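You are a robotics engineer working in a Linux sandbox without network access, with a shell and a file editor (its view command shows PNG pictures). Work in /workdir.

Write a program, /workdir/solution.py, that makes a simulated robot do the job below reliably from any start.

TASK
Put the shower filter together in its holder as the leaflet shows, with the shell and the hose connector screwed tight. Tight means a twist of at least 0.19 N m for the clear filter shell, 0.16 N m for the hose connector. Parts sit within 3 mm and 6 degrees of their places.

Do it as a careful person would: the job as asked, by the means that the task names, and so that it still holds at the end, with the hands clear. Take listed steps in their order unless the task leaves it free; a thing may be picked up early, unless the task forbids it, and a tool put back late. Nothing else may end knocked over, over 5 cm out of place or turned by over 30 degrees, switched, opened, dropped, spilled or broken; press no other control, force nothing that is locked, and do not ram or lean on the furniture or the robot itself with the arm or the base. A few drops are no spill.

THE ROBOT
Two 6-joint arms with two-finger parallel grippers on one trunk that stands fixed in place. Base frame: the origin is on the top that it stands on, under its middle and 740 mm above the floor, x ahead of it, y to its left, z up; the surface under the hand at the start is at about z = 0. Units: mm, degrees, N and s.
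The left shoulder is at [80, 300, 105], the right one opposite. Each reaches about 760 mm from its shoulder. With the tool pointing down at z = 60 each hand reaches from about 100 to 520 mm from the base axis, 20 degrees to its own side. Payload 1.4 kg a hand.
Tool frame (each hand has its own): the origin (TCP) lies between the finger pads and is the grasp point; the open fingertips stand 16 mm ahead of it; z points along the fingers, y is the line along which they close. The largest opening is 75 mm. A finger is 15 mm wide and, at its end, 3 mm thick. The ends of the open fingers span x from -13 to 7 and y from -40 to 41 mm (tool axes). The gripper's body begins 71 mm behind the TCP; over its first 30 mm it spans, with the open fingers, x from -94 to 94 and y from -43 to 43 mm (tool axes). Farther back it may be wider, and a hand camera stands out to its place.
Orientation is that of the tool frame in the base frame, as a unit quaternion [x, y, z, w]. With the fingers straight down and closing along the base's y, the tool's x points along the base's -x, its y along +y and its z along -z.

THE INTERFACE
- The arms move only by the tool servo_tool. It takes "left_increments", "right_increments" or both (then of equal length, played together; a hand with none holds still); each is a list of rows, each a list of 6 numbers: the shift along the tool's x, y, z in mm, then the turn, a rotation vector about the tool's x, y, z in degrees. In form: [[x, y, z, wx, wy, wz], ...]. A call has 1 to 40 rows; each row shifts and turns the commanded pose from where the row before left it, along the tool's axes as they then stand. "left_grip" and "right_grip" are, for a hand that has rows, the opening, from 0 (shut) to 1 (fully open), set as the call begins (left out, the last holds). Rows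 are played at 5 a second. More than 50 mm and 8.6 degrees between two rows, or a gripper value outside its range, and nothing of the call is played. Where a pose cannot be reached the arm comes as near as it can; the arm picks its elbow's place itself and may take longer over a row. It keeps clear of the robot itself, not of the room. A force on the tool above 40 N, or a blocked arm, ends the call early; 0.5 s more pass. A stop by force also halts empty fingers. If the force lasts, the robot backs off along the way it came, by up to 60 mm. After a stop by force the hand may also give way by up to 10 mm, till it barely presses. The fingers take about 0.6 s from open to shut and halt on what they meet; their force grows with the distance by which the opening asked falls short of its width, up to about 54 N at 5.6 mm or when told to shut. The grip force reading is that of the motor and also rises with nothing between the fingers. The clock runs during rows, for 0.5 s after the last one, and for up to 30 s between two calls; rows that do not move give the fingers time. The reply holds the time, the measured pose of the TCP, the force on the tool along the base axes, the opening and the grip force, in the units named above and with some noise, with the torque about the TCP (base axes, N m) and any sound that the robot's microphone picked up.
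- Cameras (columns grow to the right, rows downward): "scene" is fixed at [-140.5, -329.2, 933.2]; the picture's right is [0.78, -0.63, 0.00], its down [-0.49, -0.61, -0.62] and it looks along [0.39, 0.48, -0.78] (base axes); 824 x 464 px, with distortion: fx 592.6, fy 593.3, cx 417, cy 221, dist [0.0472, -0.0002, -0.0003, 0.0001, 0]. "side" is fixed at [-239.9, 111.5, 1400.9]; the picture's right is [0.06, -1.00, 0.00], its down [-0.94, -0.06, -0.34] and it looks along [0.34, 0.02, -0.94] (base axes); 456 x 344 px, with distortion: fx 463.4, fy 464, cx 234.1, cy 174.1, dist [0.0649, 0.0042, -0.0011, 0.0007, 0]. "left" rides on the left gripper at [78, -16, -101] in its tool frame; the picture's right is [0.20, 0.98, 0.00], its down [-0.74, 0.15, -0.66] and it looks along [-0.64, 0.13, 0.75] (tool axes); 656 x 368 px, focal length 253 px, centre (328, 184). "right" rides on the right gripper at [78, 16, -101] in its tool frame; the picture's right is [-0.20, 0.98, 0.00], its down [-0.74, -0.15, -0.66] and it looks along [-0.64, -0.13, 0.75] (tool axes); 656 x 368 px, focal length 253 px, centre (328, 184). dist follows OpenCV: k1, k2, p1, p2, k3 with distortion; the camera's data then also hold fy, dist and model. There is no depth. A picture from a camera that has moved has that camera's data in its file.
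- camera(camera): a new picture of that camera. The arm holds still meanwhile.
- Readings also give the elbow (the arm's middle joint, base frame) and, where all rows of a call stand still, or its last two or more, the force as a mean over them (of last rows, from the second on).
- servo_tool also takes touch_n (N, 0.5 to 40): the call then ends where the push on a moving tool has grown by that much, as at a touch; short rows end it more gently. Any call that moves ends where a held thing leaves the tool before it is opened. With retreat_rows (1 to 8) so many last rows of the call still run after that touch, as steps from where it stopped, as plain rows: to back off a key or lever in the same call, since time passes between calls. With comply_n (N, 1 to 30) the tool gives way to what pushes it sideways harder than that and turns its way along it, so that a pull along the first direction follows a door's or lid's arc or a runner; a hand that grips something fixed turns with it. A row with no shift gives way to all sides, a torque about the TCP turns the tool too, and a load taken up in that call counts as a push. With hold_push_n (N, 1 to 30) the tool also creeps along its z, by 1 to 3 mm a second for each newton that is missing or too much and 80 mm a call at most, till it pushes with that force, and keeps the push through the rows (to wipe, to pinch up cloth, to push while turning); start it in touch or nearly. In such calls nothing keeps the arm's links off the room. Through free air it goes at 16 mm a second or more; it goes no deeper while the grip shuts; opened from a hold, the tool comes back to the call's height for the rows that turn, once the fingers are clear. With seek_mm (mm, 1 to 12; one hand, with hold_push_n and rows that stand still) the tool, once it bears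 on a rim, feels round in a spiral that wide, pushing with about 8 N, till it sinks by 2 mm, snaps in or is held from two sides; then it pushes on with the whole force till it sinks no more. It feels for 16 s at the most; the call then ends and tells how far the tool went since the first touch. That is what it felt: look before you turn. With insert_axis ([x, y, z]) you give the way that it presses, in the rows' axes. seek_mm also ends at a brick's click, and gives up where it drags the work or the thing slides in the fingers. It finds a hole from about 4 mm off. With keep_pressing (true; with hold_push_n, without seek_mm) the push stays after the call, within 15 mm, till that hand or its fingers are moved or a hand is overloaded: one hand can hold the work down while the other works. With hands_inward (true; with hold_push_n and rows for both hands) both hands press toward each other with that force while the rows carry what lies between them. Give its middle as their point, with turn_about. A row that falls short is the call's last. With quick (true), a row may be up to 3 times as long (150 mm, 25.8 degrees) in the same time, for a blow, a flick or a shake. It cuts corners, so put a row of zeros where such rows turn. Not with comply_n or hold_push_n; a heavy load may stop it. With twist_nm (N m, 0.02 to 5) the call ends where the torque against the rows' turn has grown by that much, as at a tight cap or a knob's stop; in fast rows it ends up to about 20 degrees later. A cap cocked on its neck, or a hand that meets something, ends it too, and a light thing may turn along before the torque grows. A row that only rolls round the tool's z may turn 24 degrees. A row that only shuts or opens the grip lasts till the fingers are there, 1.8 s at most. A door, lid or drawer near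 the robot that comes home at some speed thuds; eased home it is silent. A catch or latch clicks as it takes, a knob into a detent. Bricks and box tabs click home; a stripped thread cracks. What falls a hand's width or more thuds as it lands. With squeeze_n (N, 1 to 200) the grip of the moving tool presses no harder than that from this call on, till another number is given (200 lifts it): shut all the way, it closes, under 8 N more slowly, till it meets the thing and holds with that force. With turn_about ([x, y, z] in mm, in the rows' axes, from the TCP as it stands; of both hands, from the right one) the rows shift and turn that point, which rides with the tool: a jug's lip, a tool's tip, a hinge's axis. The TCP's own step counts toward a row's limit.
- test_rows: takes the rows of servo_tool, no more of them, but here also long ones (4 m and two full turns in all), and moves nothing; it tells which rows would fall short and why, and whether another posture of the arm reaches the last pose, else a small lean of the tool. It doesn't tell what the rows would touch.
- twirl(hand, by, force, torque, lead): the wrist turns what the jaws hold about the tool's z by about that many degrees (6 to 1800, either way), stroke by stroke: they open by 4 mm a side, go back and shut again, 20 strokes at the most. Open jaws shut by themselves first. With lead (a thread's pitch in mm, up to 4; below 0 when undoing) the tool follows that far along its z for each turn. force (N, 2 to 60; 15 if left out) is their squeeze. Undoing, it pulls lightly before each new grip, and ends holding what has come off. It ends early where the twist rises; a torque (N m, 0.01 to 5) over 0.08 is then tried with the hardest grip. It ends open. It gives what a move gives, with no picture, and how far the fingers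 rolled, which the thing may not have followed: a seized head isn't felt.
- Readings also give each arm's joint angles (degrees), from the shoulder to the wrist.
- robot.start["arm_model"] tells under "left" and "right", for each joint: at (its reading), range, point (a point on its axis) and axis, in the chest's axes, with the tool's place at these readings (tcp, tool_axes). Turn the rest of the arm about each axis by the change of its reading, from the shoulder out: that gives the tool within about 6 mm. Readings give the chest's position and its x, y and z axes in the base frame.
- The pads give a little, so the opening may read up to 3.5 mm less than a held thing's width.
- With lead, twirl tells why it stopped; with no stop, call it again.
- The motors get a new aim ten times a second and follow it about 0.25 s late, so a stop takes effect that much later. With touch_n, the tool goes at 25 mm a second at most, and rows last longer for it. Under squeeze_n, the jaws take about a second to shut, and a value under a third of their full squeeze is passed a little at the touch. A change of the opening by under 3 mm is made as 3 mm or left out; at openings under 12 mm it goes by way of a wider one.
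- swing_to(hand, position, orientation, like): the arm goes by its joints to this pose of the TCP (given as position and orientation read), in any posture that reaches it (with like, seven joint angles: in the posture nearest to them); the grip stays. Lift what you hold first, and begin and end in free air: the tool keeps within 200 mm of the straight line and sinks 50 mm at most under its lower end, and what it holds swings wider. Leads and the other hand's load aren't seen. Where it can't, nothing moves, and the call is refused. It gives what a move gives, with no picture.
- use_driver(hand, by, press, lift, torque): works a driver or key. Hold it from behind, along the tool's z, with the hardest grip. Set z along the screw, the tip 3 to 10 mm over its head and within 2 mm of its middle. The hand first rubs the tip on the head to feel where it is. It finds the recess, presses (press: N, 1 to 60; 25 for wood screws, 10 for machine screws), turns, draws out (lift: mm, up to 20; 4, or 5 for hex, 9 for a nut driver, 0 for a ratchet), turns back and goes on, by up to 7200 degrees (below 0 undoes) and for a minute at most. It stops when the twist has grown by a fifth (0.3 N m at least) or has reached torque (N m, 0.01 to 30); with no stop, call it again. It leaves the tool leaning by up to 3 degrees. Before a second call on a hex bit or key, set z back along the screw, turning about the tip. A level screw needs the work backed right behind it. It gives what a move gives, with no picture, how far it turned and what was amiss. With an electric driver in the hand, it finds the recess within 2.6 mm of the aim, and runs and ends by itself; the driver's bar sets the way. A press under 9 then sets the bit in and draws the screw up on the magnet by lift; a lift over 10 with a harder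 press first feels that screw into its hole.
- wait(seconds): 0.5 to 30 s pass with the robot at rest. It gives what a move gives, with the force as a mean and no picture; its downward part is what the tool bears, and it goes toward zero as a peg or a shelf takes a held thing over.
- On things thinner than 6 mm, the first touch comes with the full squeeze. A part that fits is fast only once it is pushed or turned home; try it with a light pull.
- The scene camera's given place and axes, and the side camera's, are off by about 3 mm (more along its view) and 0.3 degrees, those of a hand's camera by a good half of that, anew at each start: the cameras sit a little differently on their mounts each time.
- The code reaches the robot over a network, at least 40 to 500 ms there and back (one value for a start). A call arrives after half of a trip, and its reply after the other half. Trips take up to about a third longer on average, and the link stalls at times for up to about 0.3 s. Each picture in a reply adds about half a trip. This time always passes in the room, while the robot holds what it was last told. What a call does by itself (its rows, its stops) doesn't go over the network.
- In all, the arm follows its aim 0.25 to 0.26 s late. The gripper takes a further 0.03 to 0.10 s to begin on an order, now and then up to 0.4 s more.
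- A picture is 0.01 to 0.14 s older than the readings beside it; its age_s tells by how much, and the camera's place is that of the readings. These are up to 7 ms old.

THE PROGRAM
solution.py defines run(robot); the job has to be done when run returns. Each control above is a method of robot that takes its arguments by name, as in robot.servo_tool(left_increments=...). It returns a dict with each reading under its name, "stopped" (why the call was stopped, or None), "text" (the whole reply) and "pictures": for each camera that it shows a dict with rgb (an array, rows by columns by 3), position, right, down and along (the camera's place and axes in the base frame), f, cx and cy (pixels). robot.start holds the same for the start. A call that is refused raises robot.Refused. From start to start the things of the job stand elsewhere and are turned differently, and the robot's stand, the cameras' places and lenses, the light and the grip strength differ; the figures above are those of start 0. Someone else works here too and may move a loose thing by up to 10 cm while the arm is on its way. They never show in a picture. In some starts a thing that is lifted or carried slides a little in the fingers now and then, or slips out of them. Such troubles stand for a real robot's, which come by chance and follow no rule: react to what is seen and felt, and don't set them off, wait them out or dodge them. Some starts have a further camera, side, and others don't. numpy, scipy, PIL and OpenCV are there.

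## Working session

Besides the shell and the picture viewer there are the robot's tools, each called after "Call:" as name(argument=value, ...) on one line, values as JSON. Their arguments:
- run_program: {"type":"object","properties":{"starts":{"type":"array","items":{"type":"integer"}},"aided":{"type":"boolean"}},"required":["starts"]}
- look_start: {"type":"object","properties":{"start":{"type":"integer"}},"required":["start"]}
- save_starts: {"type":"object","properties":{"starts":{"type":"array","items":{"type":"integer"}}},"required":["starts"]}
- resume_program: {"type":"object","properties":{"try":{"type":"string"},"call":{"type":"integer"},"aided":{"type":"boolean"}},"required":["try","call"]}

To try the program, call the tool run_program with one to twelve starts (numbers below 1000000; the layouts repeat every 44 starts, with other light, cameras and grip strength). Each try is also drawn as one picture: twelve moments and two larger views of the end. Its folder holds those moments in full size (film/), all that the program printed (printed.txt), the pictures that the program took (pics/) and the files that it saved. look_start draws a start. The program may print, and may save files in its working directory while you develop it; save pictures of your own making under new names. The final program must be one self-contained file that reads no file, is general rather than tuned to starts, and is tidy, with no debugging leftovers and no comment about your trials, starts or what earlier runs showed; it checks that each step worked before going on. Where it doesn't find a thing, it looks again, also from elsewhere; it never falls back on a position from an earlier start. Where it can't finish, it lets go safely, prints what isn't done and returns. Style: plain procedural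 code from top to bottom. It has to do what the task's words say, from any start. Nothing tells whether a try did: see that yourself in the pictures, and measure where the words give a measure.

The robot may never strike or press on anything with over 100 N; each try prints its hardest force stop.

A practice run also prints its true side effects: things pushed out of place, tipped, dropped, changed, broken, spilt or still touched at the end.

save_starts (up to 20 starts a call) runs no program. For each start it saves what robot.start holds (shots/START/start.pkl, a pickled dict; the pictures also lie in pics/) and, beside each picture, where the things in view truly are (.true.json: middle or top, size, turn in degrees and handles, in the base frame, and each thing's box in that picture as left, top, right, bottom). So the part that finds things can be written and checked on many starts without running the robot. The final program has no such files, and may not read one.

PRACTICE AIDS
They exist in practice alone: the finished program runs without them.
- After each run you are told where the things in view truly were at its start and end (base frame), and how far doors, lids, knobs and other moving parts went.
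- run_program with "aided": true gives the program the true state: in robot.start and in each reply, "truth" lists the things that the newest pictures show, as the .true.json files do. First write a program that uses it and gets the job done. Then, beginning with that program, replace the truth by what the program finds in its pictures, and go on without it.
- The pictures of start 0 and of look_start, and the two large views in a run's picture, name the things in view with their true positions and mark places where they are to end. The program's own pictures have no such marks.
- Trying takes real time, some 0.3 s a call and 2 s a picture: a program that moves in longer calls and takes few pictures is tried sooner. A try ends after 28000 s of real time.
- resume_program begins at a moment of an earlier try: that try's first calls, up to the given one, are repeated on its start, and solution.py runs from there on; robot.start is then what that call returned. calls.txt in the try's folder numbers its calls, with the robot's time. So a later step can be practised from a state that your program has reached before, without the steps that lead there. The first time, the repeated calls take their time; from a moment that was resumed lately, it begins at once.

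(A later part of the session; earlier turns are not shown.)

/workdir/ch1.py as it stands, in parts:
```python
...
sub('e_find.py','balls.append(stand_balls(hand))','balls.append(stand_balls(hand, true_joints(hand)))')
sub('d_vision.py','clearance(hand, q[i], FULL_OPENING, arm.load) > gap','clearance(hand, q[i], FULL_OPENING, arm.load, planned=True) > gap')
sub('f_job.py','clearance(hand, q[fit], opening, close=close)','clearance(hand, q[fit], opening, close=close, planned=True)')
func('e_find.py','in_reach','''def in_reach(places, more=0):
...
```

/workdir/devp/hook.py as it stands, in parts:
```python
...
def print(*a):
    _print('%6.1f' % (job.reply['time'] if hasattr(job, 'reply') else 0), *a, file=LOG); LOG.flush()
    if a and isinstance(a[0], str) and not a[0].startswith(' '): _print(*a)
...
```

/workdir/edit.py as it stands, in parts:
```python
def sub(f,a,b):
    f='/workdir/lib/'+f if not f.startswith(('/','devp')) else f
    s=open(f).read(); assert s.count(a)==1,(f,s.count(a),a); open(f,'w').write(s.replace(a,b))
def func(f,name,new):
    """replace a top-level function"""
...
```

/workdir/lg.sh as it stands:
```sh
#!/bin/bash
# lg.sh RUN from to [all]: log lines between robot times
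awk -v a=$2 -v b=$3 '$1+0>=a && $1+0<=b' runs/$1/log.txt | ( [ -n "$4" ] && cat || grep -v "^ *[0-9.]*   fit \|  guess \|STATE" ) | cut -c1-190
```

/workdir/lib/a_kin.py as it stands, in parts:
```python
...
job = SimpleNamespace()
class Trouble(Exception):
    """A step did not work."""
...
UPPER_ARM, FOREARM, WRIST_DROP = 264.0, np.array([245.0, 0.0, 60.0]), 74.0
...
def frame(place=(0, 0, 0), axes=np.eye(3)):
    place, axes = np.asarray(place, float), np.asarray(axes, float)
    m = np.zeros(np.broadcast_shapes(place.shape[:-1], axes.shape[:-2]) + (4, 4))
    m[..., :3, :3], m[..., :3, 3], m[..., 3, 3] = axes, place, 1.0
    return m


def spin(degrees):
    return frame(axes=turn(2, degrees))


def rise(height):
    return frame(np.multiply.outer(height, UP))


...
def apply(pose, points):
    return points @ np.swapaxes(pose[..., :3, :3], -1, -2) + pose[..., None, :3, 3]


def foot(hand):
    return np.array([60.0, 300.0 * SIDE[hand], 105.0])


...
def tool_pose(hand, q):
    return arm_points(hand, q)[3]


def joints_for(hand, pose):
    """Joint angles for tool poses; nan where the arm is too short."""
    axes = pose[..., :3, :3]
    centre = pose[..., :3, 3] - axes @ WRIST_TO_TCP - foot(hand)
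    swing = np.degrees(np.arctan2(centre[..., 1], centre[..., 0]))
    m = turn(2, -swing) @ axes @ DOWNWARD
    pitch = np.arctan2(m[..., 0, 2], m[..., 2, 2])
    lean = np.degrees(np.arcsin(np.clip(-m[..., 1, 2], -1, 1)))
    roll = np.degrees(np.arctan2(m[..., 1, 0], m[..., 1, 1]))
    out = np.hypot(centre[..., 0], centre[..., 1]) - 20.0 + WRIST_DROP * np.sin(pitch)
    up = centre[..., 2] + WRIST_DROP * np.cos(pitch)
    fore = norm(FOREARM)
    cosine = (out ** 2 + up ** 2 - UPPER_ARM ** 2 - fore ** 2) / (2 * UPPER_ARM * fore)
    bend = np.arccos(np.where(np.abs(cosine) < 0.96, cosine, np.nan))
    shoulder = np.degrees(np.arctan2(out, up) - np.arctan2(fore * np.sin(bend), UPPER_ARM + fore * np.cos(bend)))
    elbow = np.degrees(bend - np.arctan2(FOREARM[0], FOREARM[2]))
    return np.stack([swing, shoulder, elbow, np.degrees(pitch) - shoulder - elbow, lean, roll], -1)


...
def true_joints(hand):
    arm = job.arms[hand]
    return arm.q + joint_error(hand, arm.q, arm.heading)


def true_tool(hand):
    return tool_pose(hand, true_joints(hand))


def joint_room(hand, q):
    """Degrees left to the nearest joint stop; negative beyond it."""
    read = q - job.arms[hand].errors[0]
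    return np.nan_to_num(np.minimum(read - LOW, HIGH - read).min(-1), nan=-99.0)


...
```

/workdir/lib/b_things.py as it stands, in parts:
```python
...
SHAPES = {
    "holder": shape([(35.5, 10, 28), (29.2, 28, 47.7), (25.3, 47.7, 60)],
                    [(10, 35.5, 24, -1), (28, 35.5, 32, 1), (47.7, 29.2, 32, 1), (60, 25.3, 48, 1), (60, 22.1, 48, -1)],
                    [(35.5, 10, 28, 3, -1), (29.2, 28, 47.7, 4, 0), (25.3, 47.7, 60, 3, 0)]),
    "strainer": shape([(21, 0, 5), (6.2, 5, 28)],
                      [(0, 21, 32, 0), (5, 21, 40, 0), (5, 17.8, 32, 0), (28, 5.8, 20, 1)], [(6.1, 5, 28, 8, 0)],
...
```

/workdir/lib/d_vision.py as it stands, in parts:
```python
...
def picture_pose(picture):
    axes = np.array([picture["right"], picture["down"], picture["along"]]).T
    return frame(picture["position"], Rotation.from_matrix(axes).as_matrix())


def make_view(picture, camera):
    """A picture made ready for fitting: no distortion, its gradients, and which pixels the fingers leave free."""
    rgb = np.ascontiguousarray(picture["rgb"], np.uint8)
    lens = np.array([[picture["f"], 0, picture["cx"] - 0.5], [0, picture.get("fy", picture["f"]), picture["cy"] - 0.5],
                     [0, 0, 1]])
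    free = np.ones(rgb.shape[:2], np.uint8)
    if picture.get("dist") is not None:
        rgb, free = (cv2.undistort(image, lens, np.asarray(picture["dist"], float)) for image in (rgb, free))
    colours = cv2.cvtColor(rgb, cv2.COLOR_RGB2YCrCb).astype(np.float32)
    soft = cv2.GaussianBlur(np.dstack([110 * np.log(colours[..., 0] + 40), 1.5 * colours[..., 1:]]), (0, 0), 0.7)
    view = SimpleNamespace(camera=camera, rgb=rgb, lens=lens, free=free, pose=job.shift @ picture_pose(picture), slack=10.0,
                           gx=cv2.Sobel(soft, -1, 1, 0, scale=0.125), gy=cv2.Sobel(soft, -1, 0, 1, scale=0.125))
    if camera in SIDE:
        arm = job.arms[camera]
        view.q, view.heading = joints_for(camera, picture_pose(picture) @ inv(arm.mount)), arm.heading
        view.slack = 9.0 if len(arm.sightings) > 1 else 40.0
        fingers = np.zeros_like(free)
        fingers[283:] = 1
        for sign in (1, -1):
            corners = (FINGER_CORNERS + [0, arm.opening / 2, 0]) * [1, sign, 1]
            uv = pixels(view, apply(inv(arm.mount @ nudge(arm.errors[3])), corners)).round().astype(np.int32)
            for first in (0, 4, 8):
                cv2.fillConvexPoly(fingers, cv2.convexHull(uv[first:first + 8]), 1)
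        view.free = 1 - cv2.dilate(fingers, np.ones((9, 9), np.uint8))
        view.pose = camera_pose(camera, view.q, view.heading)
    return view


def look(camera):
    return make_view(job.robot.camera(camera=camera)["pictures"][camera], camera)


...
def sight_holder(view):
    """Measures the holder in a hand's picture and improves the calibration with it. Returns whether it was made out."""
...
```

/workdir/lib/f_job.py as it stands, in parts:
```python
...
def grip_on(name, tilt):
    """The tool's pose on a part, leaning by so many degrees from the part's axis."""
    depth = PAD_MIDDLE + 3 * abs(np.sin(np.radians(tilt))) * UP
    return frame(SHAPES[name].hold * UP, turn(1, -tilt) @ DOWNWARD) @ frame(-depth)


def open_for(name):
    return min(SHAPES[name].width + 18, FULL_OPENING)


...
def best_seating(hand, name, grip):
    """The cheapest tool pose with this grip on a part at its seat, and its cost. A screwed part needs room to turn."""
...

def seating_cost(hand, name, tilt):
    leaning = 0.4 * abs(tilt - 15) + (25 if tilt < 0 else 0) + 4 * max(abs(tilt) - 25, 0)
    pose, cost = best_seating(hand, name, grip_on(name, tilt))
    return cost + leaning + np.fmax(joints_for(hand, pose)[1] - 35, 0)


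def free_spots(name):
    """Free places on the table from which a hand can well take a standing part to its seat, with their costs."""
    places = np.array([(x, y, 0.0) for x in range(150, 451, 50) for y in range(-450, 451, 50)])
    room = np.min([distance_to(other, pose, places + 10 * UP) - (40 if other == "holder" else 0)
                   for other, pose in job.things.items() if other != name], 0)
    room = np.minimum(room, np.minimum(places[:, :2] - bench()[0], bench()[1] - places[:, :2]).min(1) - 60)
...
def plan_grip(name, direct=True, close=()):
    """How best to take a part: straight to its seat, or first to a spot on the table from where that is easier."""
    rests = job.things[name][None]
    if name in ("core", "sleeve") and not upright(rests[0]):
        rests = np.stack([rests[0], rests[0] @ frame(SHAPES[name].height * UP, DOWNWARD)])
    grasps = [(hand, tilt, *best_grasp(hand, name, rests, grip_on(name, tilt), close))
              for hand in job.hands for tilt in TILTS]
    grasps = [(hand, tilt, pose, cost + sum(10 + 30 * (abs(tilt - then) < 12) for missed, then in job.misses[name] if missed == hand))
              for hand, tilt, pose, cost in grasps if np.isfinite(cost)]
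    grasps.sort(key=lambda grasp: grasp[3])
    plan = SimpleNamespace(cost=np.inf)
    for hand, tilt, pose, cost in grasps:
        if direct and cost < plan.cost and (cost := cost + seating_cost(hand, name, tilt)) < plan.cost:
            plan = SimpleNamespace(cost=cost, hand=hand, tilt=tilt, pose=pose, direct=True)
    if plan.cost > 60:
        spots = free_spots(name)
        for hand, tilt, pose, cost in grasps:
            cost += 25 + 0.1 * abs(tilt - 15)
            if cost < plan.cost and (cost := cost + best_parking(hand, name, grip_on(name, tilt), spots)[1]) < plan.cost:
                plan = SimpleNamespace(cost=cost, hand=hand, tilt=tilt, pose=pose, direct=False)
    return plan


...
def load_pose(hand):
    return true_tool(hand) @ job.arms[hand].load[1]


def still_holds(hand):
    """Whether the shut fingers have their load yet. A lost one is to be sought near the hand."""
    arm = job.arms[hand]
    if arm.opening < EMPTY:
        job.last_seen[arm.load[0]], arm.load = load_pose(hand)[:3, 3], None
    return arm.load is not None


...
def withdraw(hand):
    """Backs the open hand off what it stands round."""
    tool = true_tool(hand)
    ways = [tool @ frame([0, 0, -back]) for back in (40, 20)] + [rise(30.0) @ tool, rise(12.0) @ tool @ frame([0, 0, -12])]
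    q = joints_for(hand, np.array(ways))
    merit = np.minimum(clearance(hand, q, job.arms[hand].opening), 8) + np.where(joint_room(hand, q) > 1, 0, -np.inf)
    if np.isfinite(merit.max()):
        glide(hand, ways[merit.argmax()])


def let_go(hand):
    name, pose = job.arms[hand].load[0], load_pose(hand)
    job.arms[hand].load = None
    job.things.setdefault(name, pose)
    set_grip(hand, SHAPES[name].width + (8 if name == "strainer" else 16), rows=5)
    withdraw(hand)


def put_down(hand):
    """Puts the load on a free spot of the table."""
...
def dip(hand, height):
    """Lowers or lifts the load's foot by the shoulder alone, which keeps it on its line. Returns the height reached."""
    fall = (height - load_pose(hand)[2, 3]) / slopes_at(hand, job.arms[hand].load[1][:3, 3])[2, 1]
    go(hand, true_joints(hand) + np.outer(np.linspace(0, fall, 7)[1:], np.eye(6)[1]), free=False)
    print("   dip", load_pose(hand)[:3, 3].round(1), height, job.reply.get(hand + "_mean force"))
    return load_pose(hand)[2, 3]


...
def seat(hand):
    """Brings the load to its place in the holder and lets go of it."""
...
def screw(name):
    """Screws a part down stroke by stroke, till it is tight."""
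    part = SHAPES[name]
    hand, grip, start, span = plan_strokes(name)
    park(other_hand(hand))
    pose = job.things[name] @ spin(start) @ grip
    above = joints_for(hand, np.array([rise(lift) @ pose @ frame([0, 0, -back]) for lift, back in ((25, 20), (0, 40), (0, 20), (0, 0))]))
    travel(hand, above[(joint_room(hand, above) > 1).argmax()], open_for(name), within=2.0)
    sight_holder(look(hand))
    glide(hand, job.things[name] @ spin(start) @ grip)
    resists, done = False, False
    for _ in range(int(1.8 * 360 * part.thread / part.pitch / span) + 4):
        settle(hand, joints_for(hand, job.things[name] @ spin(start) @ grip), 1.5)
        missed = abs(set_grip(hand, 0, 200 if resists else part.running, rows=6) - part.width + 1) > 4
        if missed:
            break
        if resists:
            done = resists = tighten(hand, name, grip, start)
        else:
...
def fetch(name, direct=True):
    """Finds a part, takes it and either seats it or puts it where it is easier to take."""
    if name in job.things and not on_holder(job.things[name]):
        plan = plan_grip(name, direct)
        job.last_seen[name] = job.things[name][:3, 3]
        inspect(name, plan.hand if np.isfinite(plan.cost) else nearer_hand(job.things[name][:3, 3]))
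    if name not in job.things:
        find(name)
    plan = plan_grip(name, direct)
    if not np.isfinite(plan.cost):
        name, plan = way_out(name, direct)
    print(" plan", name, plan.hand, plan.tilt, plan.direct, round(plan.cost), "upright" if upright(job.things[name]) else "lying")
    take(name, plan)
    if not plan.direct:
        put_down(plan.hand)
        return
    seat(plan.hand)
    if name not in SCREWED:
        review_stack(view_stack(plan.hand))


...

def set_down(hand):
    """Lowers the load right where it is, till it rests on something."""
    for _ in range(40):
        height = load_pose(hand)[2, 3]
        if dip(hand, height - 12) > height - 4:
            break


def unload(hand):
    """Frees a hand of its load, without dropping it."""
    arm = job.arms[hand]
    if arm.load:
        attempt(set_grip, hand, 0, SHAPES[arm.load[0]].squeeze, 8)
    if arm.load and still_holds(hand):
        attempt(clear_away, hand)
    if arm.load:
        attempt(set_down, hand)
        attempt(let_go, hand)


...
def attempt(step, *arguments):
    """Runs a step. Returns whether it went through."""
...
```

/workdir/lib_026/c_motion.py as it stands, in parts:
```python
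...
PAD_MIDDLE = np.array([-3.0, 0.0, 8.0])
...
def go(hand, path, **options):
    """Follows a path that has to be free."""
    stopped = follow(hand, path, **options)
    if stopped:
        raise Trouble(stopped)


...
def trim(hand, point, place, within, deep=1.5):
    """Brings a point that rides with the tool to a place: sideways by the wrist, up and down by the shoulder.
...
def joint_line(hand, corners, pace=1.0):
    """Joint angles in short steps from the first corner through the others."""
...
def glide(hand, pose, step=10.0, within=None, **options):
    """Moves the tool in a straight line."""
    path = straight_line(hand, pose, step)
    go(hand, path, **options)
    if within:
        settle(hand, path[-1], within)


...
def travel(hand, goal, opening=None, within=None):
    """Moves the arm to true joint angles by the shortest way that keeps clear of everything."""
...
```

View /workdir/v/a.png

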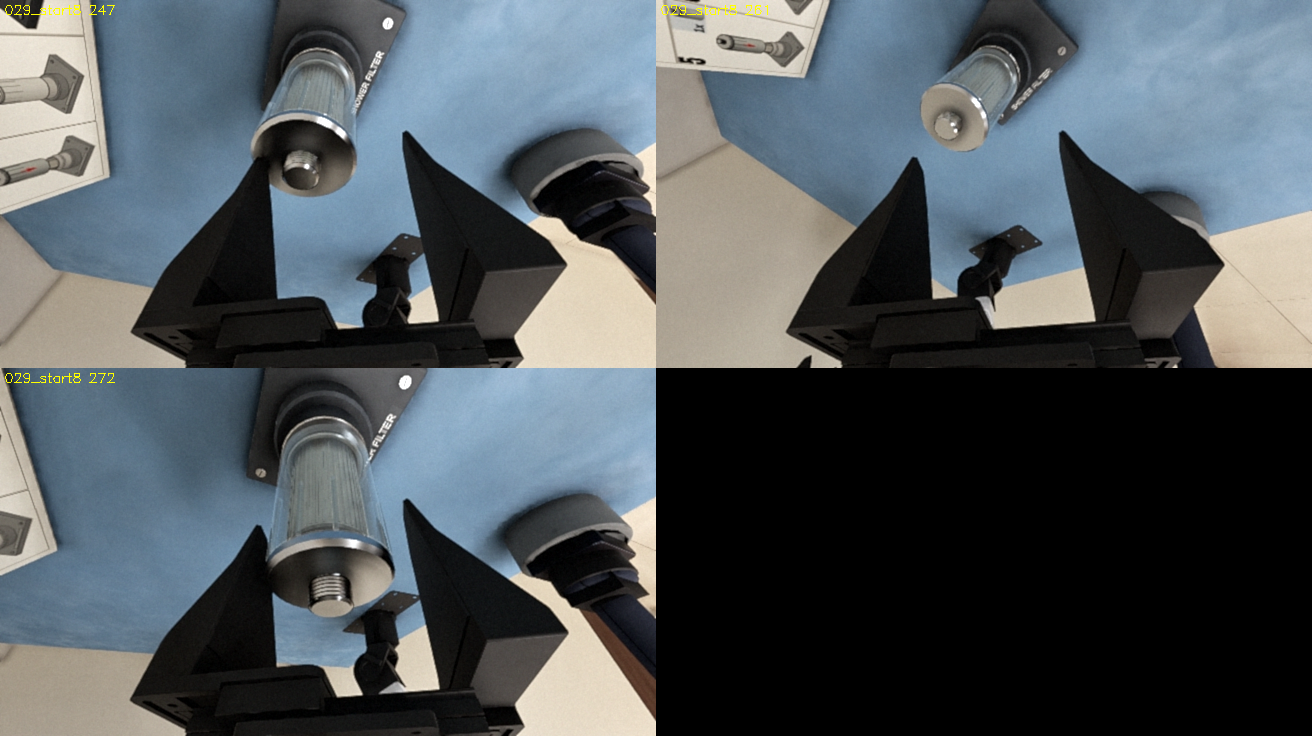

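```bash
cd /workdir && cat > e5.py <<'EOF'
from edit import *
sub('a_kin.py', '''def joints_for(hand, pose):
    """Joint angles for tool poses; nan where the arm is too short."""''', '''def joints_for(hand, pose, stretch=0.96):
    """Joint angles for tool poses; nan where the elbow would be straighter or more folded than the stretch allows."""''')
sub('a_kin.py', "np.abs(cosine) < 0.96, cosine", "np.abs(cosine) <= stretch, cosine")
sub('a_kin.py', "cosine = (out ** 2 + up ** 2 - UPPER_ARM ** 2 - fore ** 2) / (2 * UPPER_ARM * fore)", "cosine = np.clip((out ** 2 + up ** 2 - UPPER_ARM ** 2 - fore ** 2) / (2 * UPPER_ARM * fore), -1, 1)")
sub('d_vision.py', "picture_pose(picture) @ inv(arm.mount)), arm.heading", "picture_pose(picture) @ inv(arm.mount), 1.0), arm.heading")
func('c_motion.py', 'settle', '''
def lifted(hand, q, height):
    """The posture from which the shoulder alone lowers the tool by that height."""
    return q - np.eye(6)[1] * np.degrees(height / norm(tool_pose(hand, q)[:2, 3] - foot(hand)[:2]))


def settle(hand, goal, within):
    """Corrects the arm till its pads are that many mm from where the goal puts them."""
    if np.abs(goal - true_joints(hand)).max() > 0.5:
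        go(hand, [goal])
    place = apply(tool_pose(hand, goal), PAD_MIDDLE[None])[0]
    print("   settle", round(norm(place - apply(true_tool(hand), PAD_MIDDLE[None])[0]), 1))
    if norm(place - apply(true_tool(hand), PAD_MIDDLE[None])[0]) > 15:
        go(hand, [lifted(hand, true_joints(hand), 25.0)], free=False)
        raise Trouble("something holds the %s hand up" % hand)
    trim(hand, PAD_MIDDLE, place, within)
''')
sub('f_job.py', '''    ways = [tool @ frame([0, 0, -back]) for back in (40, 20)] + [rise(30.0) @ tool, rise(12.0) @ tool @ frame([0, 0, -12])]
''', '''    ways = [tool @ frame([0, 0, -40]), tool @ frame([0, 0, -20]), rise(30.0) @ tool, rise(12.0) @ tool @ frame([0, 0, -12]),
            tool_pose(hand, lifted(hand, true_joints(hand), 45.0))]
''')
sub('f_job.py', '''    pose = job.things[name] @ spin(start) @ grip
    above = joints_for(hand, np.array([rise(lift) @ pose @ frame([0, 0, -back]) for lift, back in ((25, 20), (0, 40), (0, 20), (0, 0))]))
    travel(hand, above[(joint_room(hand, above) > 1).argmax()], open_for(name), within=2.0)
    sight_holder(look(hand))
    glide(hand, job.things[name] @ spin(start) @ grip)
''', '''    goal = joints_for(hand, job.things[name] @ spin(start) @ grip)
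    travel(hand, lifted(hand, goal, part.height - part.hold + 18), open_for(name), within=2.0)
    sight_holder(look(hand))
    go(hand, joint_line(hand, [true_joints(hand), goal], 0.4))
''')
func('f_job.py', 'seating_cost', '''
def seating_cost(hand, name, tilt):
    """What speaks against seating a part with this grip, in which it may come to sit some degrees askew."""
    part = SHAPES[name]
    leaning = 0.4 * abs(tilt - 15) + (25 if tilt < 0 else 0) + 4 * max(abs(tilt) - 25, 0)
    pose, cost = best_seating(hand, name, grip_on(name, tilt))
    askew = np.array([rise(lift) @ pose @ inv(grip_on(name, tilt)) @ grip_on(name, tilt + off)
                      for off in (-6, 6) for lift in (0.0, part.gates[0][0] - part.seat + 18)])
    cramped = joint_room(hand, joints_for(hand, askew)).min() < 2.5
    return cost + leaning + 15 * cramped + np.fmax(joints_for(hand, pose)[1] - 35, 0)
''')
sub('f_job.py', '''        put_down(plan.hand)
        return
    seat(plan.hand)''', '''        put_down(plan.hand)
        return
    job.tried[name].append((plan.hand, plan.tilt))
    seat(plan.hand)''')
s=open('lib/f_job.py').read().replace('job.misses','job.tried').replace("for missed, then in job.tried[name] if missed == hand","for used, then in job.tried[name] if used == hand"); open('lib/f_job.py','w').write(s)
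func('f_job.py', 'unload', '''
def unload(hand):
    """Frees a hand of its load without dropping it: on a free spot, or else right where it is."""
    arm = job.arms[hand]
    for step in (clear_away, set_down):
        if arm.load:
            attempt(set_grip, hand, 0, SHAPES[arm.load[0]].squeeze, 8)
        if arm.load and still_holds(hand):
            attempt(step, hand)
''')
func('f_job.py', 'set_down', '''
def set_down(hand):
    """Lowers the load right where it is, till it rests on something, and lets go of it."""
    for _ in range(40):
        height = load_pose(hand)[2, 3]
        if dip(hand, height - 12) > height - 4:
            break
    let_go(hand)
''')
EOF
python3 e5.py; grep -n "job.tried\|misses" lib/*.py env.py devp/*.py | cut -c1-160; sed -n '/^def recover/,/^def prepare/p' lib/f_job.py
```

```text
lib/f_job.py:109:    grasps = [(hand, tilt, pose, cost + sum(10 + 30 * (abs(tilt - then) < 12) for used, then in job.tried[name] if used == hand))
lib/f_job.py:177:            job.tried[name].append((hand, plan.tilt))
lib/f_job.py:188:        job.tried[name].append((hand, plan.tilt))
lib/f_job.py:526:    job.tried[name].append((plan.hand, plan.tilt))
lib/f_job.py:618:    job.tried, job.demands, job.troubles = {name: [] for name in PARTS}, dict.fromkeys(PARTS, 1.0), []
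def recover():
    """After a step that failed: frees the hands, and looks at what stands in the holder."""
    for hand in SIDE:
        unload(hand)
    review_stack(view_stack(job.hands[0]))


def attempt(step, *arguments):
    """Runs a step. Returns whether it went through."""
    try:
        step(*arguments)
        return True
    except (Trouble, ValueError, job.robot.Refused) as trouble:
        print("Trouble:", trouble)
        job.troubles.append(str(trouble))
        return False


def make_room():
    """Moves the parts aside that the growing stack would shut in."""
    for _ in range(6):
        for name in PARTS:
            if name not in job.things:
                find(name)
        crowded = crowded_parts()
        if not crowded:
            break
        if not attempt(fetch, crowded[0], False):
            attempt(recover)


def assemble():
    for _ in range(30):
        loose = [name for name in PARTS if name not in job.seated]
        slack = [name for name in SCREWED if name in job.seated and name not in job.tight]
        if not loose and not slack or job.troubles and job.troubles.count(job.troubles[-1]) >= PATIENCE:
            break
        if not (attempt(screw, slack[0]) if slack else attempt(fetch, loose[0])):
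            attempt(recover)


def prepare(robot):
```

```bash
cd /workdir && python3 - <<'EOF'
from edit import *
sub('f_job.py','for step in (clear_away, set_down):','for step in (clear_away, set_down, let_go):')
sub('f_job.py','''            break
    let_go(hand)
''','''            break
''')
sub('f_job.py','till it rests on something, and lets go of it."""','till it rests on something."""')
EOF
cat > sm.sh <<'EOF'
#!/bin/bash
# sm.sh RUNPREFIX: one line per try
for d in runs/$1*; do echo "${d#runs/} dips $(grep -c '   dip' $d/log.txt) offs $(grep -c '   off' $d/log.txt) started $(grep -c '   started' $d/log.txt) strokes $(grep -c '  stroke' $d/log.txt) finds $(grep -c '>> find' $d/log.txt) takes $(grep -c '>> take' $d/log.txt) sounds $(grep -c heard $d/log.txt) settle $(grep '   settle' $d/log.txt | awk '{print $3}' | sort -n | tail -2 | tr '\n' ' ') Fmax $(python3 - <<P
import pickle,numpy as np
R=pickle.load(open('$d/log.pkl','rb'))['rec']
f=[(np.linalg.norm(o[h+'_contact_force']),i+1) for i,(k,kw,o) in enumerate(R) for h in ('left','right') if h+'_contact_force' in o]
print(' '.join('%.0f@%d'%x for x in sorted(f)[-3:]))
P
)"; done
EOF
chmod +x sm.sh; ./sm.sh 029; python3 build.py devp/hook.py devp/wrap.py
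```

```text
029_start0 dips 10 offs 20 started 2 strokes 19 finds 0 takes 6 sounds 0 settle  Fmax 8@97 9@188 10@300
029_start2 dips 10 offs 22 started 2 strokes 18 finds 0 takes 6 sounds 0 settle  Fmax 8@251 8@249 10@161
029_start3 dips 13 offs 4 started 0 strokes 0 finds 0 takes 4 sounds 0 settle  Fmax 6@92 6@139 8@93
029_start39 dips 10 offs 22 started 2 strokes 19 finds 0 takes 6 sounds 0 settle  Fmax 6@324 7@254 10@126
029_start40 dips 10 offs 17 started 2 strokes 20 finds 0 takes 6 sounds 0 settle  Fmax 7@246 8@348 8@129
029_start41 dips 27 offs 35 started 2 strokes 23 finds 0 takes 8 sounds 0 settle  Fmax 7@68 7@635 8@443
029_start43 dips 10 offs 19 started 2 strokes 21 finds 0 takes 6 sounds 0 settle  Fmax 13@391 14@404 18@378
029_start8 dips 11 offs 21 started 2 strokes 21 finds 0 takes 6 sounds 0 settle  Fmax 22@238 23@248 25@249
1937 lines
```

Call:
run_program(starts=[3,8,43,1101,1202,1303,1404,1505,1606,1707,1808,1909], aided=true)

```text
start 3: the program ran to its end; ended at 1005 s after 352 calls; force stops 0; side effects: none; picture: runs/030_start3/film.png
truly, at the start (base frame, mm): filter strainer middle [115.0, -189.0, 14.0], turned 133.0 degrees; carbon core middle [358.0, 189.0, 38.0], turned 177.0 degrees; pleated sleeve middle [354.0, -188.0, 38.0], turned 168.0 degrees; clear filter shell middle [385.0, 51.0, 29.0], turned -96.0 degrees; hose connector middle [278.0, 54.0, 18.0], turned 123.0 degrees; leaflet middle [625.0, -75.0, 133.0], turned -93.0 degrees
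truly, at the end (base frame, mm): filter strainer middle [303.0, -60.0, 64.0], turned 158.0 degrees; carbon core middle [303.0, -60.0, 93.0], turned 137.0 degrees; pleated sleeve middle [302.0, -60.0, 93.0], turned -163.0 degrees; clear filter shell middle [302.0, -60.0, 101.0], turned 137.0 degrees; hose connector middle [302.0, -60.0, 158.0], turned 132.0 degrees
The filter is together and screwed tight.

start 8: the program ran to its end; ended at 943 s after 420 calls; force stops 0; side effects: none; picture: runs/030_start8/film.png
truly, at the start (base frame, mm): filter strainer middle [295.0, -396.0, 14.0], turned -29.0 degrees; carbon core middle [374.0, 81.0, 38.0], turned 138.0 degrees; pleated sleeve middle [204.0, -239.0, 38.0], turned -4.0 degrees; clear filter shell middle [389.0, 248.0, 29.0], turned 23.0 degrees; hose connector middle [408.0, -192.0, 18.0], turned 169.0 degrees; leaflet middle [606.0, 23.0, 133.0], turned -100.0 degrees
truly, at the end (base frame, mm): carbon core middle [302.0, -9.0, 93.0], turned 118.0 degrees; pleated sleeve middle [302.0, -11.0, 93.0], turned 58.0 degrees; clear filter shell middle [302.0, -10.0, 101.0], turned 56.0 degrees; hose connector middle [429.0, -129.0, 14.0], turned -13.0 degrees
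Trouble: stopped in row 9 (right hand): the held thing left the tool; the commanded pose is now the measured one
Trouble: there is no free spot for the connector
Trouble: there is no free spot for the connector
Not done: the connector is not in place

start 43: the program ran to its end; ended at 1092 s after 392 calls; force stops 0; side effects: none; picture: runs/030_start43/film.png
truly, at the start (base frame, mm): filter strainer middle [288.0, 137.0, 14.0], turned 82.0 degrees; carbon core middle [309.0, 332.0, 38.0], turned -131.0 degrees; pleated sleeve middle [229.0, -85.0, 38.0], turned 79.0 degrees; clear filter shell middle [269.0, 227.0, 29.0], turned -157.0 degrees; hose connector middle [337.0, -146.0, 18.0], turned -13.0 degrees; leaflet middle [548.0, 147.0, 133.0], turned -86.0 degrees
truly, at the end (base frame, mm): filter strainer middle [252.0, 41.0, 64.0], turned 24.0 degrees; carbon core middle [252.0, 40.0, 93.0], turned 176.0 degrees; pleated sleeve middle [252.0, 40.0, 93.0], turned 66.0 degrees; clear filter shell middle [252.0, 40.0, 101.0], turned 98.0 degrees; hose connector middle [252.0, 40.0, 158.0], turned 38.0 degrees
The filter is together and screwed tight.

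start 1101: the program ran to its end; ended at 1165 s after 458 calls; force stops 0; side effects: none; picture: runs/030_start1101/film.png
truly, at the start (base frame, mm): filter strainer middle [224.0, -382.0, 14.0], turned 20.0 degrees; carbon core middle [209.0, 67.0, 38.0], turned -58.0 degrees; pleated sleeve middle [361.0, -359.0, 38.0], turned 137.0 degrees; clear filter shell middle [152.0, -99.0, 29.0], turned -158.0 degrees; hose connector middle [418.0, -282.0, 18.0], turned -124.0 degrees; leaflet middle [605.0, -121.0, 133.0], turned -100.0 degrees
truly, at the end (base frame, mm): filter strainer middle [303.0, -159.0, 64.0], turned 70.0 degrees; carbon core middle [303.0, -159.0, 93.0], turned -108.0 degrees; pleated sleeve middle [302.0, -159.0, 93.0], turned -167.0 degrees; clear filter shell middle [302.0, -160.0, 101.0], turned -5.0 degrees; hose connector middle [302.0, -160.0, 158.0], turned -67.0 degrees
The filter is together and screwed tight.

start 1202: the program ran to its end; ended at 1221 s after 533 calls; force stops 0; side effects: none; picture: runs/030_start1202/film.png
truly, at the start (base frame, mm): filter strainer middle [269.0, -97.0, 14.0], turned -179.0 degrees; carbon core middle [424.0, -43.0, 38.0], turned -64.0 degrees; pleated sleeve middle [264.0, 190.0, 38.0], turned -59.0 degrees; clear filter shell middle [387.0, 95.0, 29.0], turned -99.0 degrees; hose connector middle [288.0, 123.0, 18.0], turned 98.0 degrees; leaflet middle [564.0, -54.0, 133.0], turned -91.0 degrees
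truly, at the end (base frame, mm): filter strainer middle [303.0, 40.0, 64.0], turned -161.0 degrees; carbon core middle [303.0, 40.0, 93.0], turned -48.0 degrees; pleated sleeve middle [303.0, 40.0, 93.0], turned -78.0 degrees; clear filter shell middle [302.0, 40.0, 101.0], turned 148.0 degrees; hose connector middle [302.0, 40.0, 158.0], turned 101.0 degrees
The filter is together and screwed tight.

start 1303: the program ran to its end; ended at 1763 s after 706 calls; force stops 0; side effects: none; picture: runs/030_start1303/film.png
truly, at the start (base frame, mm): filter strainer middle [251.0, -180.0, 14.0], turned 50.0 degrees; carbon core middle [233.0, 183.0, 38.0], turned -113.0 degrees; pleated sleeve middle [250.0, -48.0, 38.0], turned 142.0 degrees; clear filter shell middle [432.0, 32.0, 29.0], turned -19.0 degrees; hose connector middle [396.0, -88.0, 18.0], turned -139.0 degrees; leaflet middle [627.0, 107.0, 133.0], turned -83.0 degrees
truly, at the end (base frame, mm): filter strainer middle [302.0, 39.0, 64.0], turned 68.0 degrees; carbon core middle [302.0, 39.0, 93.0], turned -122.0 degrees; pleated sleeve middle [301.0, 38.0, 93.0], turned 103.0 degrees; clear filter shell middle [302.0, 40.0, 101.0], turned -35.0 degrees; hose connector middle [302.0, 40.0, 158.0], turned -92.0 degrees
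Trouble: stopped in row 5 (left hand): the held thing left the tool; the commanded pose is now the measured one
Trouble: stopped in row 6 (right hand): the held thing left the tool; the commanded pose is now the measured one
Trouble: stopped in row 11 (left hand): the held thing left the tool; the commanded pose is now the measured one
Trouble: the connector has not come tight
The filter is together and screwed tight.

start 1404: the program ran to its end; ended at 1000 s after 381 calls; force stops 0; side effects: none; picture: runs/030_start1404/film.png
truly, at the start (base frame, mm): filter strainer middle [274.0, -83.0, 14.0], turned 57.0 degrees; carbon core middle [320.0, 118.0, 38.0], turned -134.0 degrees; pleated sleeve middle [130.0, -101.0, 38.0], turned 178.0 degrees; clear filter shell middle [367.0, 215.0, 29.0], turned -33.0 degrees; hose connector middle [318.0, -259.0, 18.0], turned 57.0 degrees; leaflet middle [576.0, 128.0, 133.0], turned -97.0 degrees
truly, at the end (base frame, mm): filter strainer middle [251.0, 41.0, 64.0], turned 68.0 degrees; carbon core middle [251.0, 41.0, 93.0], turned -150.0 degrees; pleated sleeve middle [252.0, 41.0, 93.0], turned -150.0 degrees; clear filter shell middle [252.0, 40.0, 101.0], turned -146.0 degrees; hose connector middle [252.0, 40.0, 158.0], turned 140.0 degrees
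The filter is together and screwed tight.

start 1505: the program ran to its end; ended at 1081 s after 409 calls; force stops 0; side effects: none; picture: runs/030_start1505/film.png
truly, at the start (base frame, mm): filter strainer middle [155.0, 211.0, 14.0], turned -99.0 degrees; carbon core middle [250.0, -80.0, 38.0], turned 106.0 degrees; pleated sleeve middle [346.0, 26.0, 38.0], turned -12.0 degrees; clear filter shell middle [367.0, 141.0, 29.0], turned 60.0 degrees; hose connector middle [410.0, -29.0, 18.0], turned 64.0 degrees; leaflet middle [560.0, 89.0, 133.0], turned -93.0 degrees
truly, at the end (base frame, mm): filter strainer middle [251.0, 41.0, 64.0], turned -150.0 degrees; carbon core middle [251.0, 41.0, 93.0], turned 117.0 degrees; pleated sleeve middle [252.0, 39.0, 93.0], turned -33.0 degrees; clear filter shell middle [252.0, 40.0, 101.0], turned 57.0 degrees; hose connector middle [252.0, 40.0, 158.0], turned 74.0 degrees
The filter is together and screwed tight.

start 1606: the program ran to its end; ended at 1115 s after 456 calls; force stops 0; side effects: none; picture: runs/030_start1606/film.png
truly, at the start (base frame, mm): filter strainer middle [203.0, -232.0, 14.0], turned -28.0 degrees; carbon core middle [333.0, 180.0, 38.0], turned 69.0 degrees; pleated sleeve middle [342.0, -332.0, 38.0], turned -29.0 degrees; clear filter shell middle [189.0, 159.0, 29.0], turned 81.0 degrees; hose connector middle [371.0, -181.0, 18.0], turned 78.0 degrees; leaflet middle [619.0, -119.0, 133.0], turned -95.0 degrees
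truly, at the end (base frame, mm): pleated sleeve middle [303.0, -59.0, 93.0], turned -65.0 degrees; clear filter shell middle [302.0, -60.0, 101.0], turned 152.0 degrees; hose connector middle [417.0, -285.0, 14.0], turned 13.0 degrees
Trouble: the strainer has moved
Trouble: stopped in row 7 (right hand): the held thing left the tool; the commanded pose is now the measured one
Trouble: stopped in row 20 (right hand): the held thing left the tool; the commanded pose is now the measured one
Trouble: stopped in row 6 (right hand): the held thing left the tool; the commanded pose is now the measured one
Trouble: stopped in row 7 (right hand): the held thing left the tool; the commanded pose is now the measured one
Not done: the connector is not in place

start 1707: the program ran to its end; ended at 1224 s after 476 calls; force stops 0; side effects: none; picture: runs/030_start1707/film.png
truly, at the start (base frame, mm): filter strainer middle [231.0, -6.0, 14.0], turned -73.0 degrees; carbon core middle [168.0, 73.0, 38.0], turned -116.0 degrees; pleated sleeve middle [233.0, -162.0, 38.0], turned 107.0 degrees; clear filter shell middle [335.0, 186.0, 29.0], turned 143.0 degrees; hose connector middle [269.0, -68.0, 18.0], turned 100.0 degrees; leaflet middle [571.0, -6.0, 133.0], turned -81.0 degrees
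truly, at the end (base frame, mm): filter strainer middle [253.0, 89.0, 64.0], turned -47.0 degrees; carbon core middle [253.0, 90.0, 93.0], turned 31.0 degrees; pleated sleeve middle [254.0, 90.0, 93.0], turned 125.0 degrees; clear filter shell middle [252.0, 90.0, 101.0], turned 141.0 degrees; hose connector middle [252.0, 90.0, 158.0], turned 139.0 degrees
The filter is together and screwed tight.

start 1808: the program ran to its end; ended at 1108 s after 414 calls; force stops 0; side effects: none; picture: runs/030_start1808/film.png
truly, at the start (base frame, mm): filter strainer middle [35.0, -95.0, 14.0], turned 144.0 degrees; carbon core middle [339.0, 107.0, 38.0], turned -159.0 degrees; pleated sleeve middle [146.0, -131.0, 38.0], turned 24.0 degrees; clear filter shell middle [433.0, -39.0, 29.0], turned -27.0 degrees; hose connector middle [290.0, -94.0, 18.0], turned -59.0 degrees; leaflet middle [622.0, 40.0, 133.0], turned -95.0 degrees
truly, at the end (base frame, mm): filter strainer middle [303.0, -11.0, 64.0], turned -157.0 degrees; carbon core middle [303.0, -11.0, 93.0], turned 176.0 degrees; pleated sleeve middle [302.0, -10.0, 93.0], turned 54.0 degrees; clear filter shell middle [302.0, -10.0, 101.0], turned -42.0 degrees; hose connector middle [302.0, -10.0, 158.0], turned -78.0 degrees
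The filter is together and screwed tight.

start 1909: the program ran to its end; ended at 1164 s after 472 calls; force stops 0; side effects: none; picture: runs/030_start1909/film.png
truly, at the start (base frame, mm): filter strainer middle [371.0, -177.0, 14.0], turned -75.0 degrees; carbon core middle [416.0, 100.0, 38.0], turned -123.0 degrees; pleated sleeve middle [331.0, 56.0, 38.0], turned -60.0 degrees; clear filter shell middle [293.0, 188.0, 29.0], turned -106.0 degrees; hose connector middle [152.0, -141.0, 18.0], turned -148.0 degrees; leaflet middle [622.0, -22.0, 133.0], turned -81.0 degrees
truly, at the end (base frame, mm): filter strainer middle [302.0, -61.0, 64.0], turned -59.0 degrees; carbon core middle [302.0, -61.0, 93.0], turned -156.0 degrees; pleated sleeve middle [302.0, -61.0, 93.0], turned -65.0 degrees; clear filter shell middle [302.0, -60.0, 101.0], turned 15.0 degrees; hose connector middle [302.0, -60.0, 158.0], turned -95.0 degrees
Trouble: stopped in row 13 (left hand): the held thing left the tool; the commanded pose is now the measured one
The filter is together and screwed tight.
```

```bash
cd /workdir && ./sm.sh 030; for s in 8 1606 1303; do echo == $s; grep "Trouble\|>> \| plan \|screwed \|heard\|see_load connector" runs/030_start$s/log.txt | awk '$1+0>700' | cut -c1-150 | head -64; done
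```

```text
030_start1101 dips 10 offs 19 started 2 strokes 24 finds 0 takes 6 sounds 0 settle 2.9 3.5  Fmax 9@338 9@330 9@279
030_start1202 dips 11 offs 19 started 2 strokes 24 finds 0 takes 7 sounds 0 settle 5.2 7.0  Fmax 9@300 10@518 10@365
030_start1303 dips 11 offs 22 started 2 strokes 27 finds 3 takes 10 sounds 1 settle 8.3 10.5  Fmax 9@392 9@504 9@522
030_start1404 dips 13 offs 21 started 2 strokes 18 finds 0 takes 6 sounds 0 settle 3.1 4.6  Fmax 6@176 7@218 8@100
030_start1505 dips 12 offs 19 started 2 strokes 18 finds 1 takes 7 sounds 0 settle 5.2 9.6  Fmax 7@235 8@341 8@72
030_start1606 dips 9 offs 16 started 1 strokes 10 finds 3 takes 11 sounds 1 settle 3.3 3.5  Fmax 7@295 8@395 8@336
030_start1707 dips 14 offs 22 started 2 strokes 18 finds 1 takes 10 sounds 1 settle 9.0 10.0  Fmax 8@460 8@317 9@97
030_start1808 dips 10 offs 21 started 2 strokes 21 finds 0 takes 6 sounds 0 settle 3.8 3.9  Fmax 7@232 7@309 7@310
030_start1909 dips 11 offs 23 started 2 strokes 20 finds 2 takes 8 sounds 1 settle 4.6 7.3  Fmax 8@349 8@389 8@303
030_start3 dips 10 offs 18 started 2 strokes 18 finds 0 takes 6 sounds 0 settle 3.9 5.8  Fmax 7@260 7@94 7@213
030_start43 dips 10 offs 20 started 2 strokes 18 finds 0 takes 6 sounds 0 settle 4.0 6.6  Fmax 10@161 10@139 11@337
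030_start8 dips 10 offs 17 started 1 strokes 11 finds 1 takes 7 sounds 0 settle 3.2 3.5  Fmax 7@369 7@259 8@150
== 8
 842.6    screwed shell True 0.42 -1.3
 842.6   >> inspect ['connector', 'right'] call 374
 848.8  plan connector right 25 True 26 upright
 848.8   >> take ['connector'] call 376
 868.4   fit 251 pic 387 right see_load connector sup 0.41 98 [-0.1  1.4 -0.1 -0.3  1.2 -0. ] at [ 411.1 -191.3   10.1]
 868.4   fit 252 pic 387 right see_load connector sup 0.42 98 [-0.2  1.3 -0.1 -0.3  1.4 -0. ] at [ 411.1 -191.3   10.1]
 868.4   >> seat ['right'] call 387
 871.8 Trouble: stopped in row 9 (right hand): the held thing left the tool; the commanded pose is now the measured one
 871.8   >> recover [] call 388
 879.4   >> review_stack [] call 392
 879.4   >> find ['connector'] call 392
 885.7   >> inspect ['connector', 'right'] call 395
 893.1  plan connector right 120 False 244 lying
 893.1   >> take ['connector'] call 397
 916.4   fit 269 pic 410 right see_load connector sup 0.26 30 [ 1.5  1.3  0.5 -0.1 -2.6  0. ] at [ 425.8 -125.2   32.7]
 916.4   fit 270 pic 410 right see_load connector sup 0.29 20 [-9.2 -0.1 -4.7 -0.  26.6  0. ] at [ 424.4 -126.5   44.5]
 916.4   >> put_down ['right'] call 410
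 916.4 Trouble: there is no free spot for the connector
 916.4   >> recover [] call 410
 919.3   >> put_down ['right'] call 411
 919.3 Trouble: there is no free spot for the connector
 929.0   >> let_go ['right'] call 415
 936.2   >> review_stack [] call 419
== 1606
 729.6   >> let_go ['right'] call 295
 733.5   >> screw ['shell'] call 297
 979.6    screwed shell True 0.44 -1.8
 979.6   >> inspect ['connector', 'right'] call 404
 986.9  plan connector right 20 True 20 upright
 986.9   >> take ['connector'] call 406
1004.0   fit 362 pic 416 right see_load connector sup 0.51 91 [-0.5  2.1 -0.1 -0.2  1.1 -0. ] at [ 366.4 -178.4   17.3]
1004.0   fit 363 pic 416 right see_load connector sup 0.51 91 [-0.6  2.1 -0.1 -0.2  1.3  0. ] at [ 366.3 -178.4   17.3]
1004.0   >> seat ['right'] call 416
1006.9 Trouble: stopped in row 6 (right hand): the held thing left the tool; the commanded pose is now the measured one
1006.9   >> recover [] call 417
1014.3   >> review_stack [] call 421
1014.3   >> find ['connector'] call 421
1020.6   >> inspect ['connector', 'right'] call 424
1040.3   >> inspect ['connector', 'right'] call 429
1061.6   >> inspect ['connector', 'right'] call 434
1067.4  plan connector right -90 False 214 lying
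1067.4   >> take ['connector'] call 436
1093.5   fit 396 pic 450 right see_load connector sup 0.34 105 [-4.1  1.8 -0.6 -0.   6.3  0. ] at [ 391.4 -219.7   36.2]
1093.5   fit 397 pic 450 right see_load connector sup 0.38 105 [-5.2  1.8 -0.6  0.1  7.8  0. ] at [ 391.2 -219.2   35.2]
1093.5   >> put_down ['right'] call 450
1096.8 Trouble: stopped in row 7 (right hand): the held thing left the tool; the commanded pose is now the measured one
1096.8   >> recover [] call 451
1106.4   >> review_stack [] call 455
== 1303
 719.9   >> put_down ['left'] call 268
 741.3   >> let_go ['left'] call 273
 745.4   >> inspect ['sleeve', 'left'] call 275
 747.9  plan sleeve left 20 True 43 upright
 747.9   >> take ['sleeve'] call 277
 769.5   >> seat ['left'] call 287
 816.4   >> let_go ['left'] call 307
 825.8   >> review_stack [] call 311
 825.8   >> inspect ['shell', 'right'] call 311
 837.1  plan shell right 25 True 21 upright
 837.1   >> take ['shell'] call 314
 860.1   >> seat ['right'] call 326
 931.9   >> let_go ['right'] call 357
 936.1   >> screw ['shell'] call 359
1349.0    screwed shell True 0.36 -1.5
1349.0   >> inspect ['connector', 'right'] call 561
1356.0  plan connector right 25 True 25 upright
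1356.0   >> take ['connector'] call 563
1379.4   fit 400 pic 574 right see_load connector sup 0.34 97 [ 1.1  0.6 -1.1 -0.   3.3  0. ] at [394.6 -92.   19.6]
1379.4   fit 401 pic 574 right see_load connector sup 0.35 97 [ 1.1  0.5 -1.3 -0.   4.   0. ] at [394.6 -92.   19.4]
1379.4   >> seat ['right'] call 574
1385.9   fit 403 pic 576 right see_load connector sup 0.36 97 [ 0.9  0.1 -0.2 -0.  -0.2 -0. ] at [308.3  35.4 191.6]
1385.9   fit 404 pic 576 right see_load connector sup 0.36 97 [ 1.3  0.  -0.3  0.  -0.3 -0. ] at [308.4  35.7 191.5]
1393.9   fit 407 pic 580 right see_load connector sup 0.36 97 [ 0.5 -0.2 -0.4  0.   0.8 -0. ] at [307.4  37.9 158.9]
1393.9   fit 408 pic 580 right see_load connector sup 0.36 97 [ 0.7 -0.2 -0.5  0.1  0.9  0. ] at [307.4  38.1 158.8]
1404.4   >> let_go ['right'] call 583
1408.6   >> screw ['connector'] call 585
1663.9    screwed connector False 0.51 2.4
1663.9 Trouble: the connector has not come tight
1663.9   >> recover [] call 668
1666.5   >> review_stack [] call 670
1666.5   >> screw ['connector'] call 670
1755.3    screwed connector True 0.5 0.6
1762.5 The filter is together and screwed tight.
```

```bash
cd /workdir && ./lg.sh 030_start1606 1003 1300 all | grep -v "fit_on_table\|fit_leaning\|<genexpr>\|STATE\|see_part \(sl\|co\|st\|sh\)[a-z]* .*0.0$" | cut -c1-200; grep -n "Trouble\|heard" runs/030_start1606/log.txt | cut -c1-250
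```

```text
1004.0   fit 362 pic 416 right see_load connector sup 0.51 91 [-0.5  2.1 -0.1 -0.2  1.1 -0. ] at [ 366.4 -178.4   17.3]
1004.0   fit 363 pic 416 right see_load connector sup 0.51 91 [-0.6  2.1 -0.1 -0.2  1.3  0. ] at [ 366.3 -178.4   17.3]
1004.0   >> seat ['right'] call 416
1004.0   REPLY 417 stopped in row 6 (right hand): the held thing left the tool; the commanded pose is now the measured one ["right joints allow a turn about the tool's z of: [120.0, -120.0]"
1006.9 Trouble: stopped in row 6 (right hand): the held thing left the tool; the commanded pose is now the measured one
1006.9   >> recover [] call 417
1014.3   fit 364 pic 421 right sight_holder holder sup 0.41 151 [-0.4 -0.3  0.4 -0.2 -0.1  0.1] at [303.7 -58.9   0.4]
1014.3   >> review_stack [] call 421
1014.3   >> find ['connector'] call 421
1020.6   detect connector pic 424 ['scene', 'side'] 1.24 (array([ 396., -217.,   15.]), array([-0.8, -0.5,  0. ])) [([397.0, -232.0, 14.0], 108)]
1020.6   >> inspect ['connector', 'right'] call 424
1027.2   detect connector pic 426 ['right'] 0.43 (array([ 396., -232.,   15.]), array([ 0.2, -1. ,  0. ])) [([397.0, -232.0, 14.0], 108)]
1027.2    guess [0.17 0.17 0.09] [ 392. -228.   15.] [-0.9 -0.5  0. ]
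1027.2    guess [0.57 0.52 0.14] [ 394. -228.   18.] [-0.2 -0.   1. ]
1027.2    guess [0.66 0.66 0.16] [ 396. -234.   15.] [ 0.3 -0.9 -0.3]
1027.2    guess [0.53 0.53 0.13] [ 396. -230.   15.] [-0.3  1.  -0. ]
1040.3   detect connector pic 429 ['left'] 0.80 (array([ 402., -226.,   15.]), array([ 0.2, -1. ,  0. ])) [([397.0, -232.0, 14.0], 108)]
1040.3   >> inspect ['connector', 'right'] call 429
1053.3   detect connector pic 432 ['right'] 0.51 (array([ 396., -233.,   15.]), array([ 0.5, -0.9,  0. ])) [([397.0, -232.0, 14.0], 108)]
1053.3    guess [0.67 0.67 0.12] [ 397. -234.   15.] [ 0.3 -1.   0. ]
1053.3    guess [0.77 0.72 0.16] [ 395. -228.   19.] [-0.2 -0.   1. ]
1053.3    guess [0.79 0.79 0.18] [ 400. -234.   13.] [ 0.5 -0.8 -0.2]
1053.3    guess [0.55 0.55 0.16] [ 398. -233.   14.] [-0.5  0.9  0. ]
1061.6   detect connector pic 434 ['right'] 0.69 (array([ 399., -238.,   15.]), array([ 0.2, -1. ,  0. ])) [([397.0, -232.0, 14.0], 108)]
1061.6   >> inspect ['connector', 'right'] call 434
1067.4   detect connector pic 436 ['right'] 0.83 (array([ 401., -236.,   15.]), array([ 0.4, -0.9,  0. ])) [([397.0, -232.0, 14.0], 108)]
1067.4    guess [1.04 1.04 0.19] [ 398. -233.   13.] [ 0.3 -0.9 -0.4]
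1067.4    guess [0.94 0.89 0.11] [ 401. -231.   18.] [-0.  0.  1.]
1067.4    guess [1.05 1.05 0.18] [ 398. -235.   15.] [ 0.4 -0.8 -0.4]
1067.4    guess [0.88 0.88 0.15] [ 397. -230.   15.] [-0.4  0.9  0. ]
1067.4  plan connector right -90 False 214 lying
1067.4   >> take ['connector'] call 436
1074.4    settle 2.1
1080.9    see_part connector 0.76 0.25
1084.6    settle 0.3
1087.2    see_part connector 0.57 0.25
1089.4    settle 0.9
1093.5   fit 396 pic 450 right see_load connector sup 0.34 105 [-4.1  1.8 -0.6 -0.   6.3  0. ] at [ 391.4 -219.7   36.2]
1093.5   fit 397 pic 450 right see_load connector sup 0.38 105 [-5.2  1.8 -0.6  0.1  7.8  0. ] at [ 391.2 -219.2   35.2]
1093.5   >> put_down ['right'] call 450
1093.5   REPLY 451 stopped in row 7 (right hand): the held thing left the tool; the commanded pose is now the measured one ["right joints allow a turn about the tool's z of: [240.0, 0.0]", '
1096.8 Trouble: stopped in row 7 (right hand): the held thing left the tool; the commanded pose is now the measured one
1096.8   >> recover [] call 451
1106.4   fit 398 pic 455 right sight_holder holder sup 0.33 107 [ 0.9  0.   1.2  0.5 -0.1  0.1] at [305.2 -58.6   1.2]
1106.4   >> review_stack [] call 455
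1114.7 Not done: the connector is not in place
1114.7   errors {'left': array([ 1.2,  0.6, -0.1,  0.9, -0.5, -1.9]), 'right': array([-0.4, -0.1,  0.5, -0.8,  0.3,  0.7])} [304.33 -58.66   0.  ] [2.78 3.53 0.  ]
189: 174.7 Trouble: the strainer has moved
355: 396.9 Trouble: stopped in row 7 (right hand): the held thing left the tool; the commanded pose is now the measured one
407: 447.9   REPLY 174 stopped in row 20 (right hand): the held thing left the tool; the commanded pose is now the measured one ["right joints allow a turn about the tool's z of: [150.0, -90.0]", 'heard: thud', 'stopped in row 20 (right hand): the he
408: 453.8 Trouble: stopped in row 20 (right hand): the held thing left the tool; the commanded pose is now the measured one
754:1006.9 Trouble: stopped in row 6 (right hand): the held thing left the tool; the commanded pose is now the measured one
823:1096.8 Trouble: stopped in row 7 (right hand): the held thing left the tool; the commanded pose is now the measured one
```

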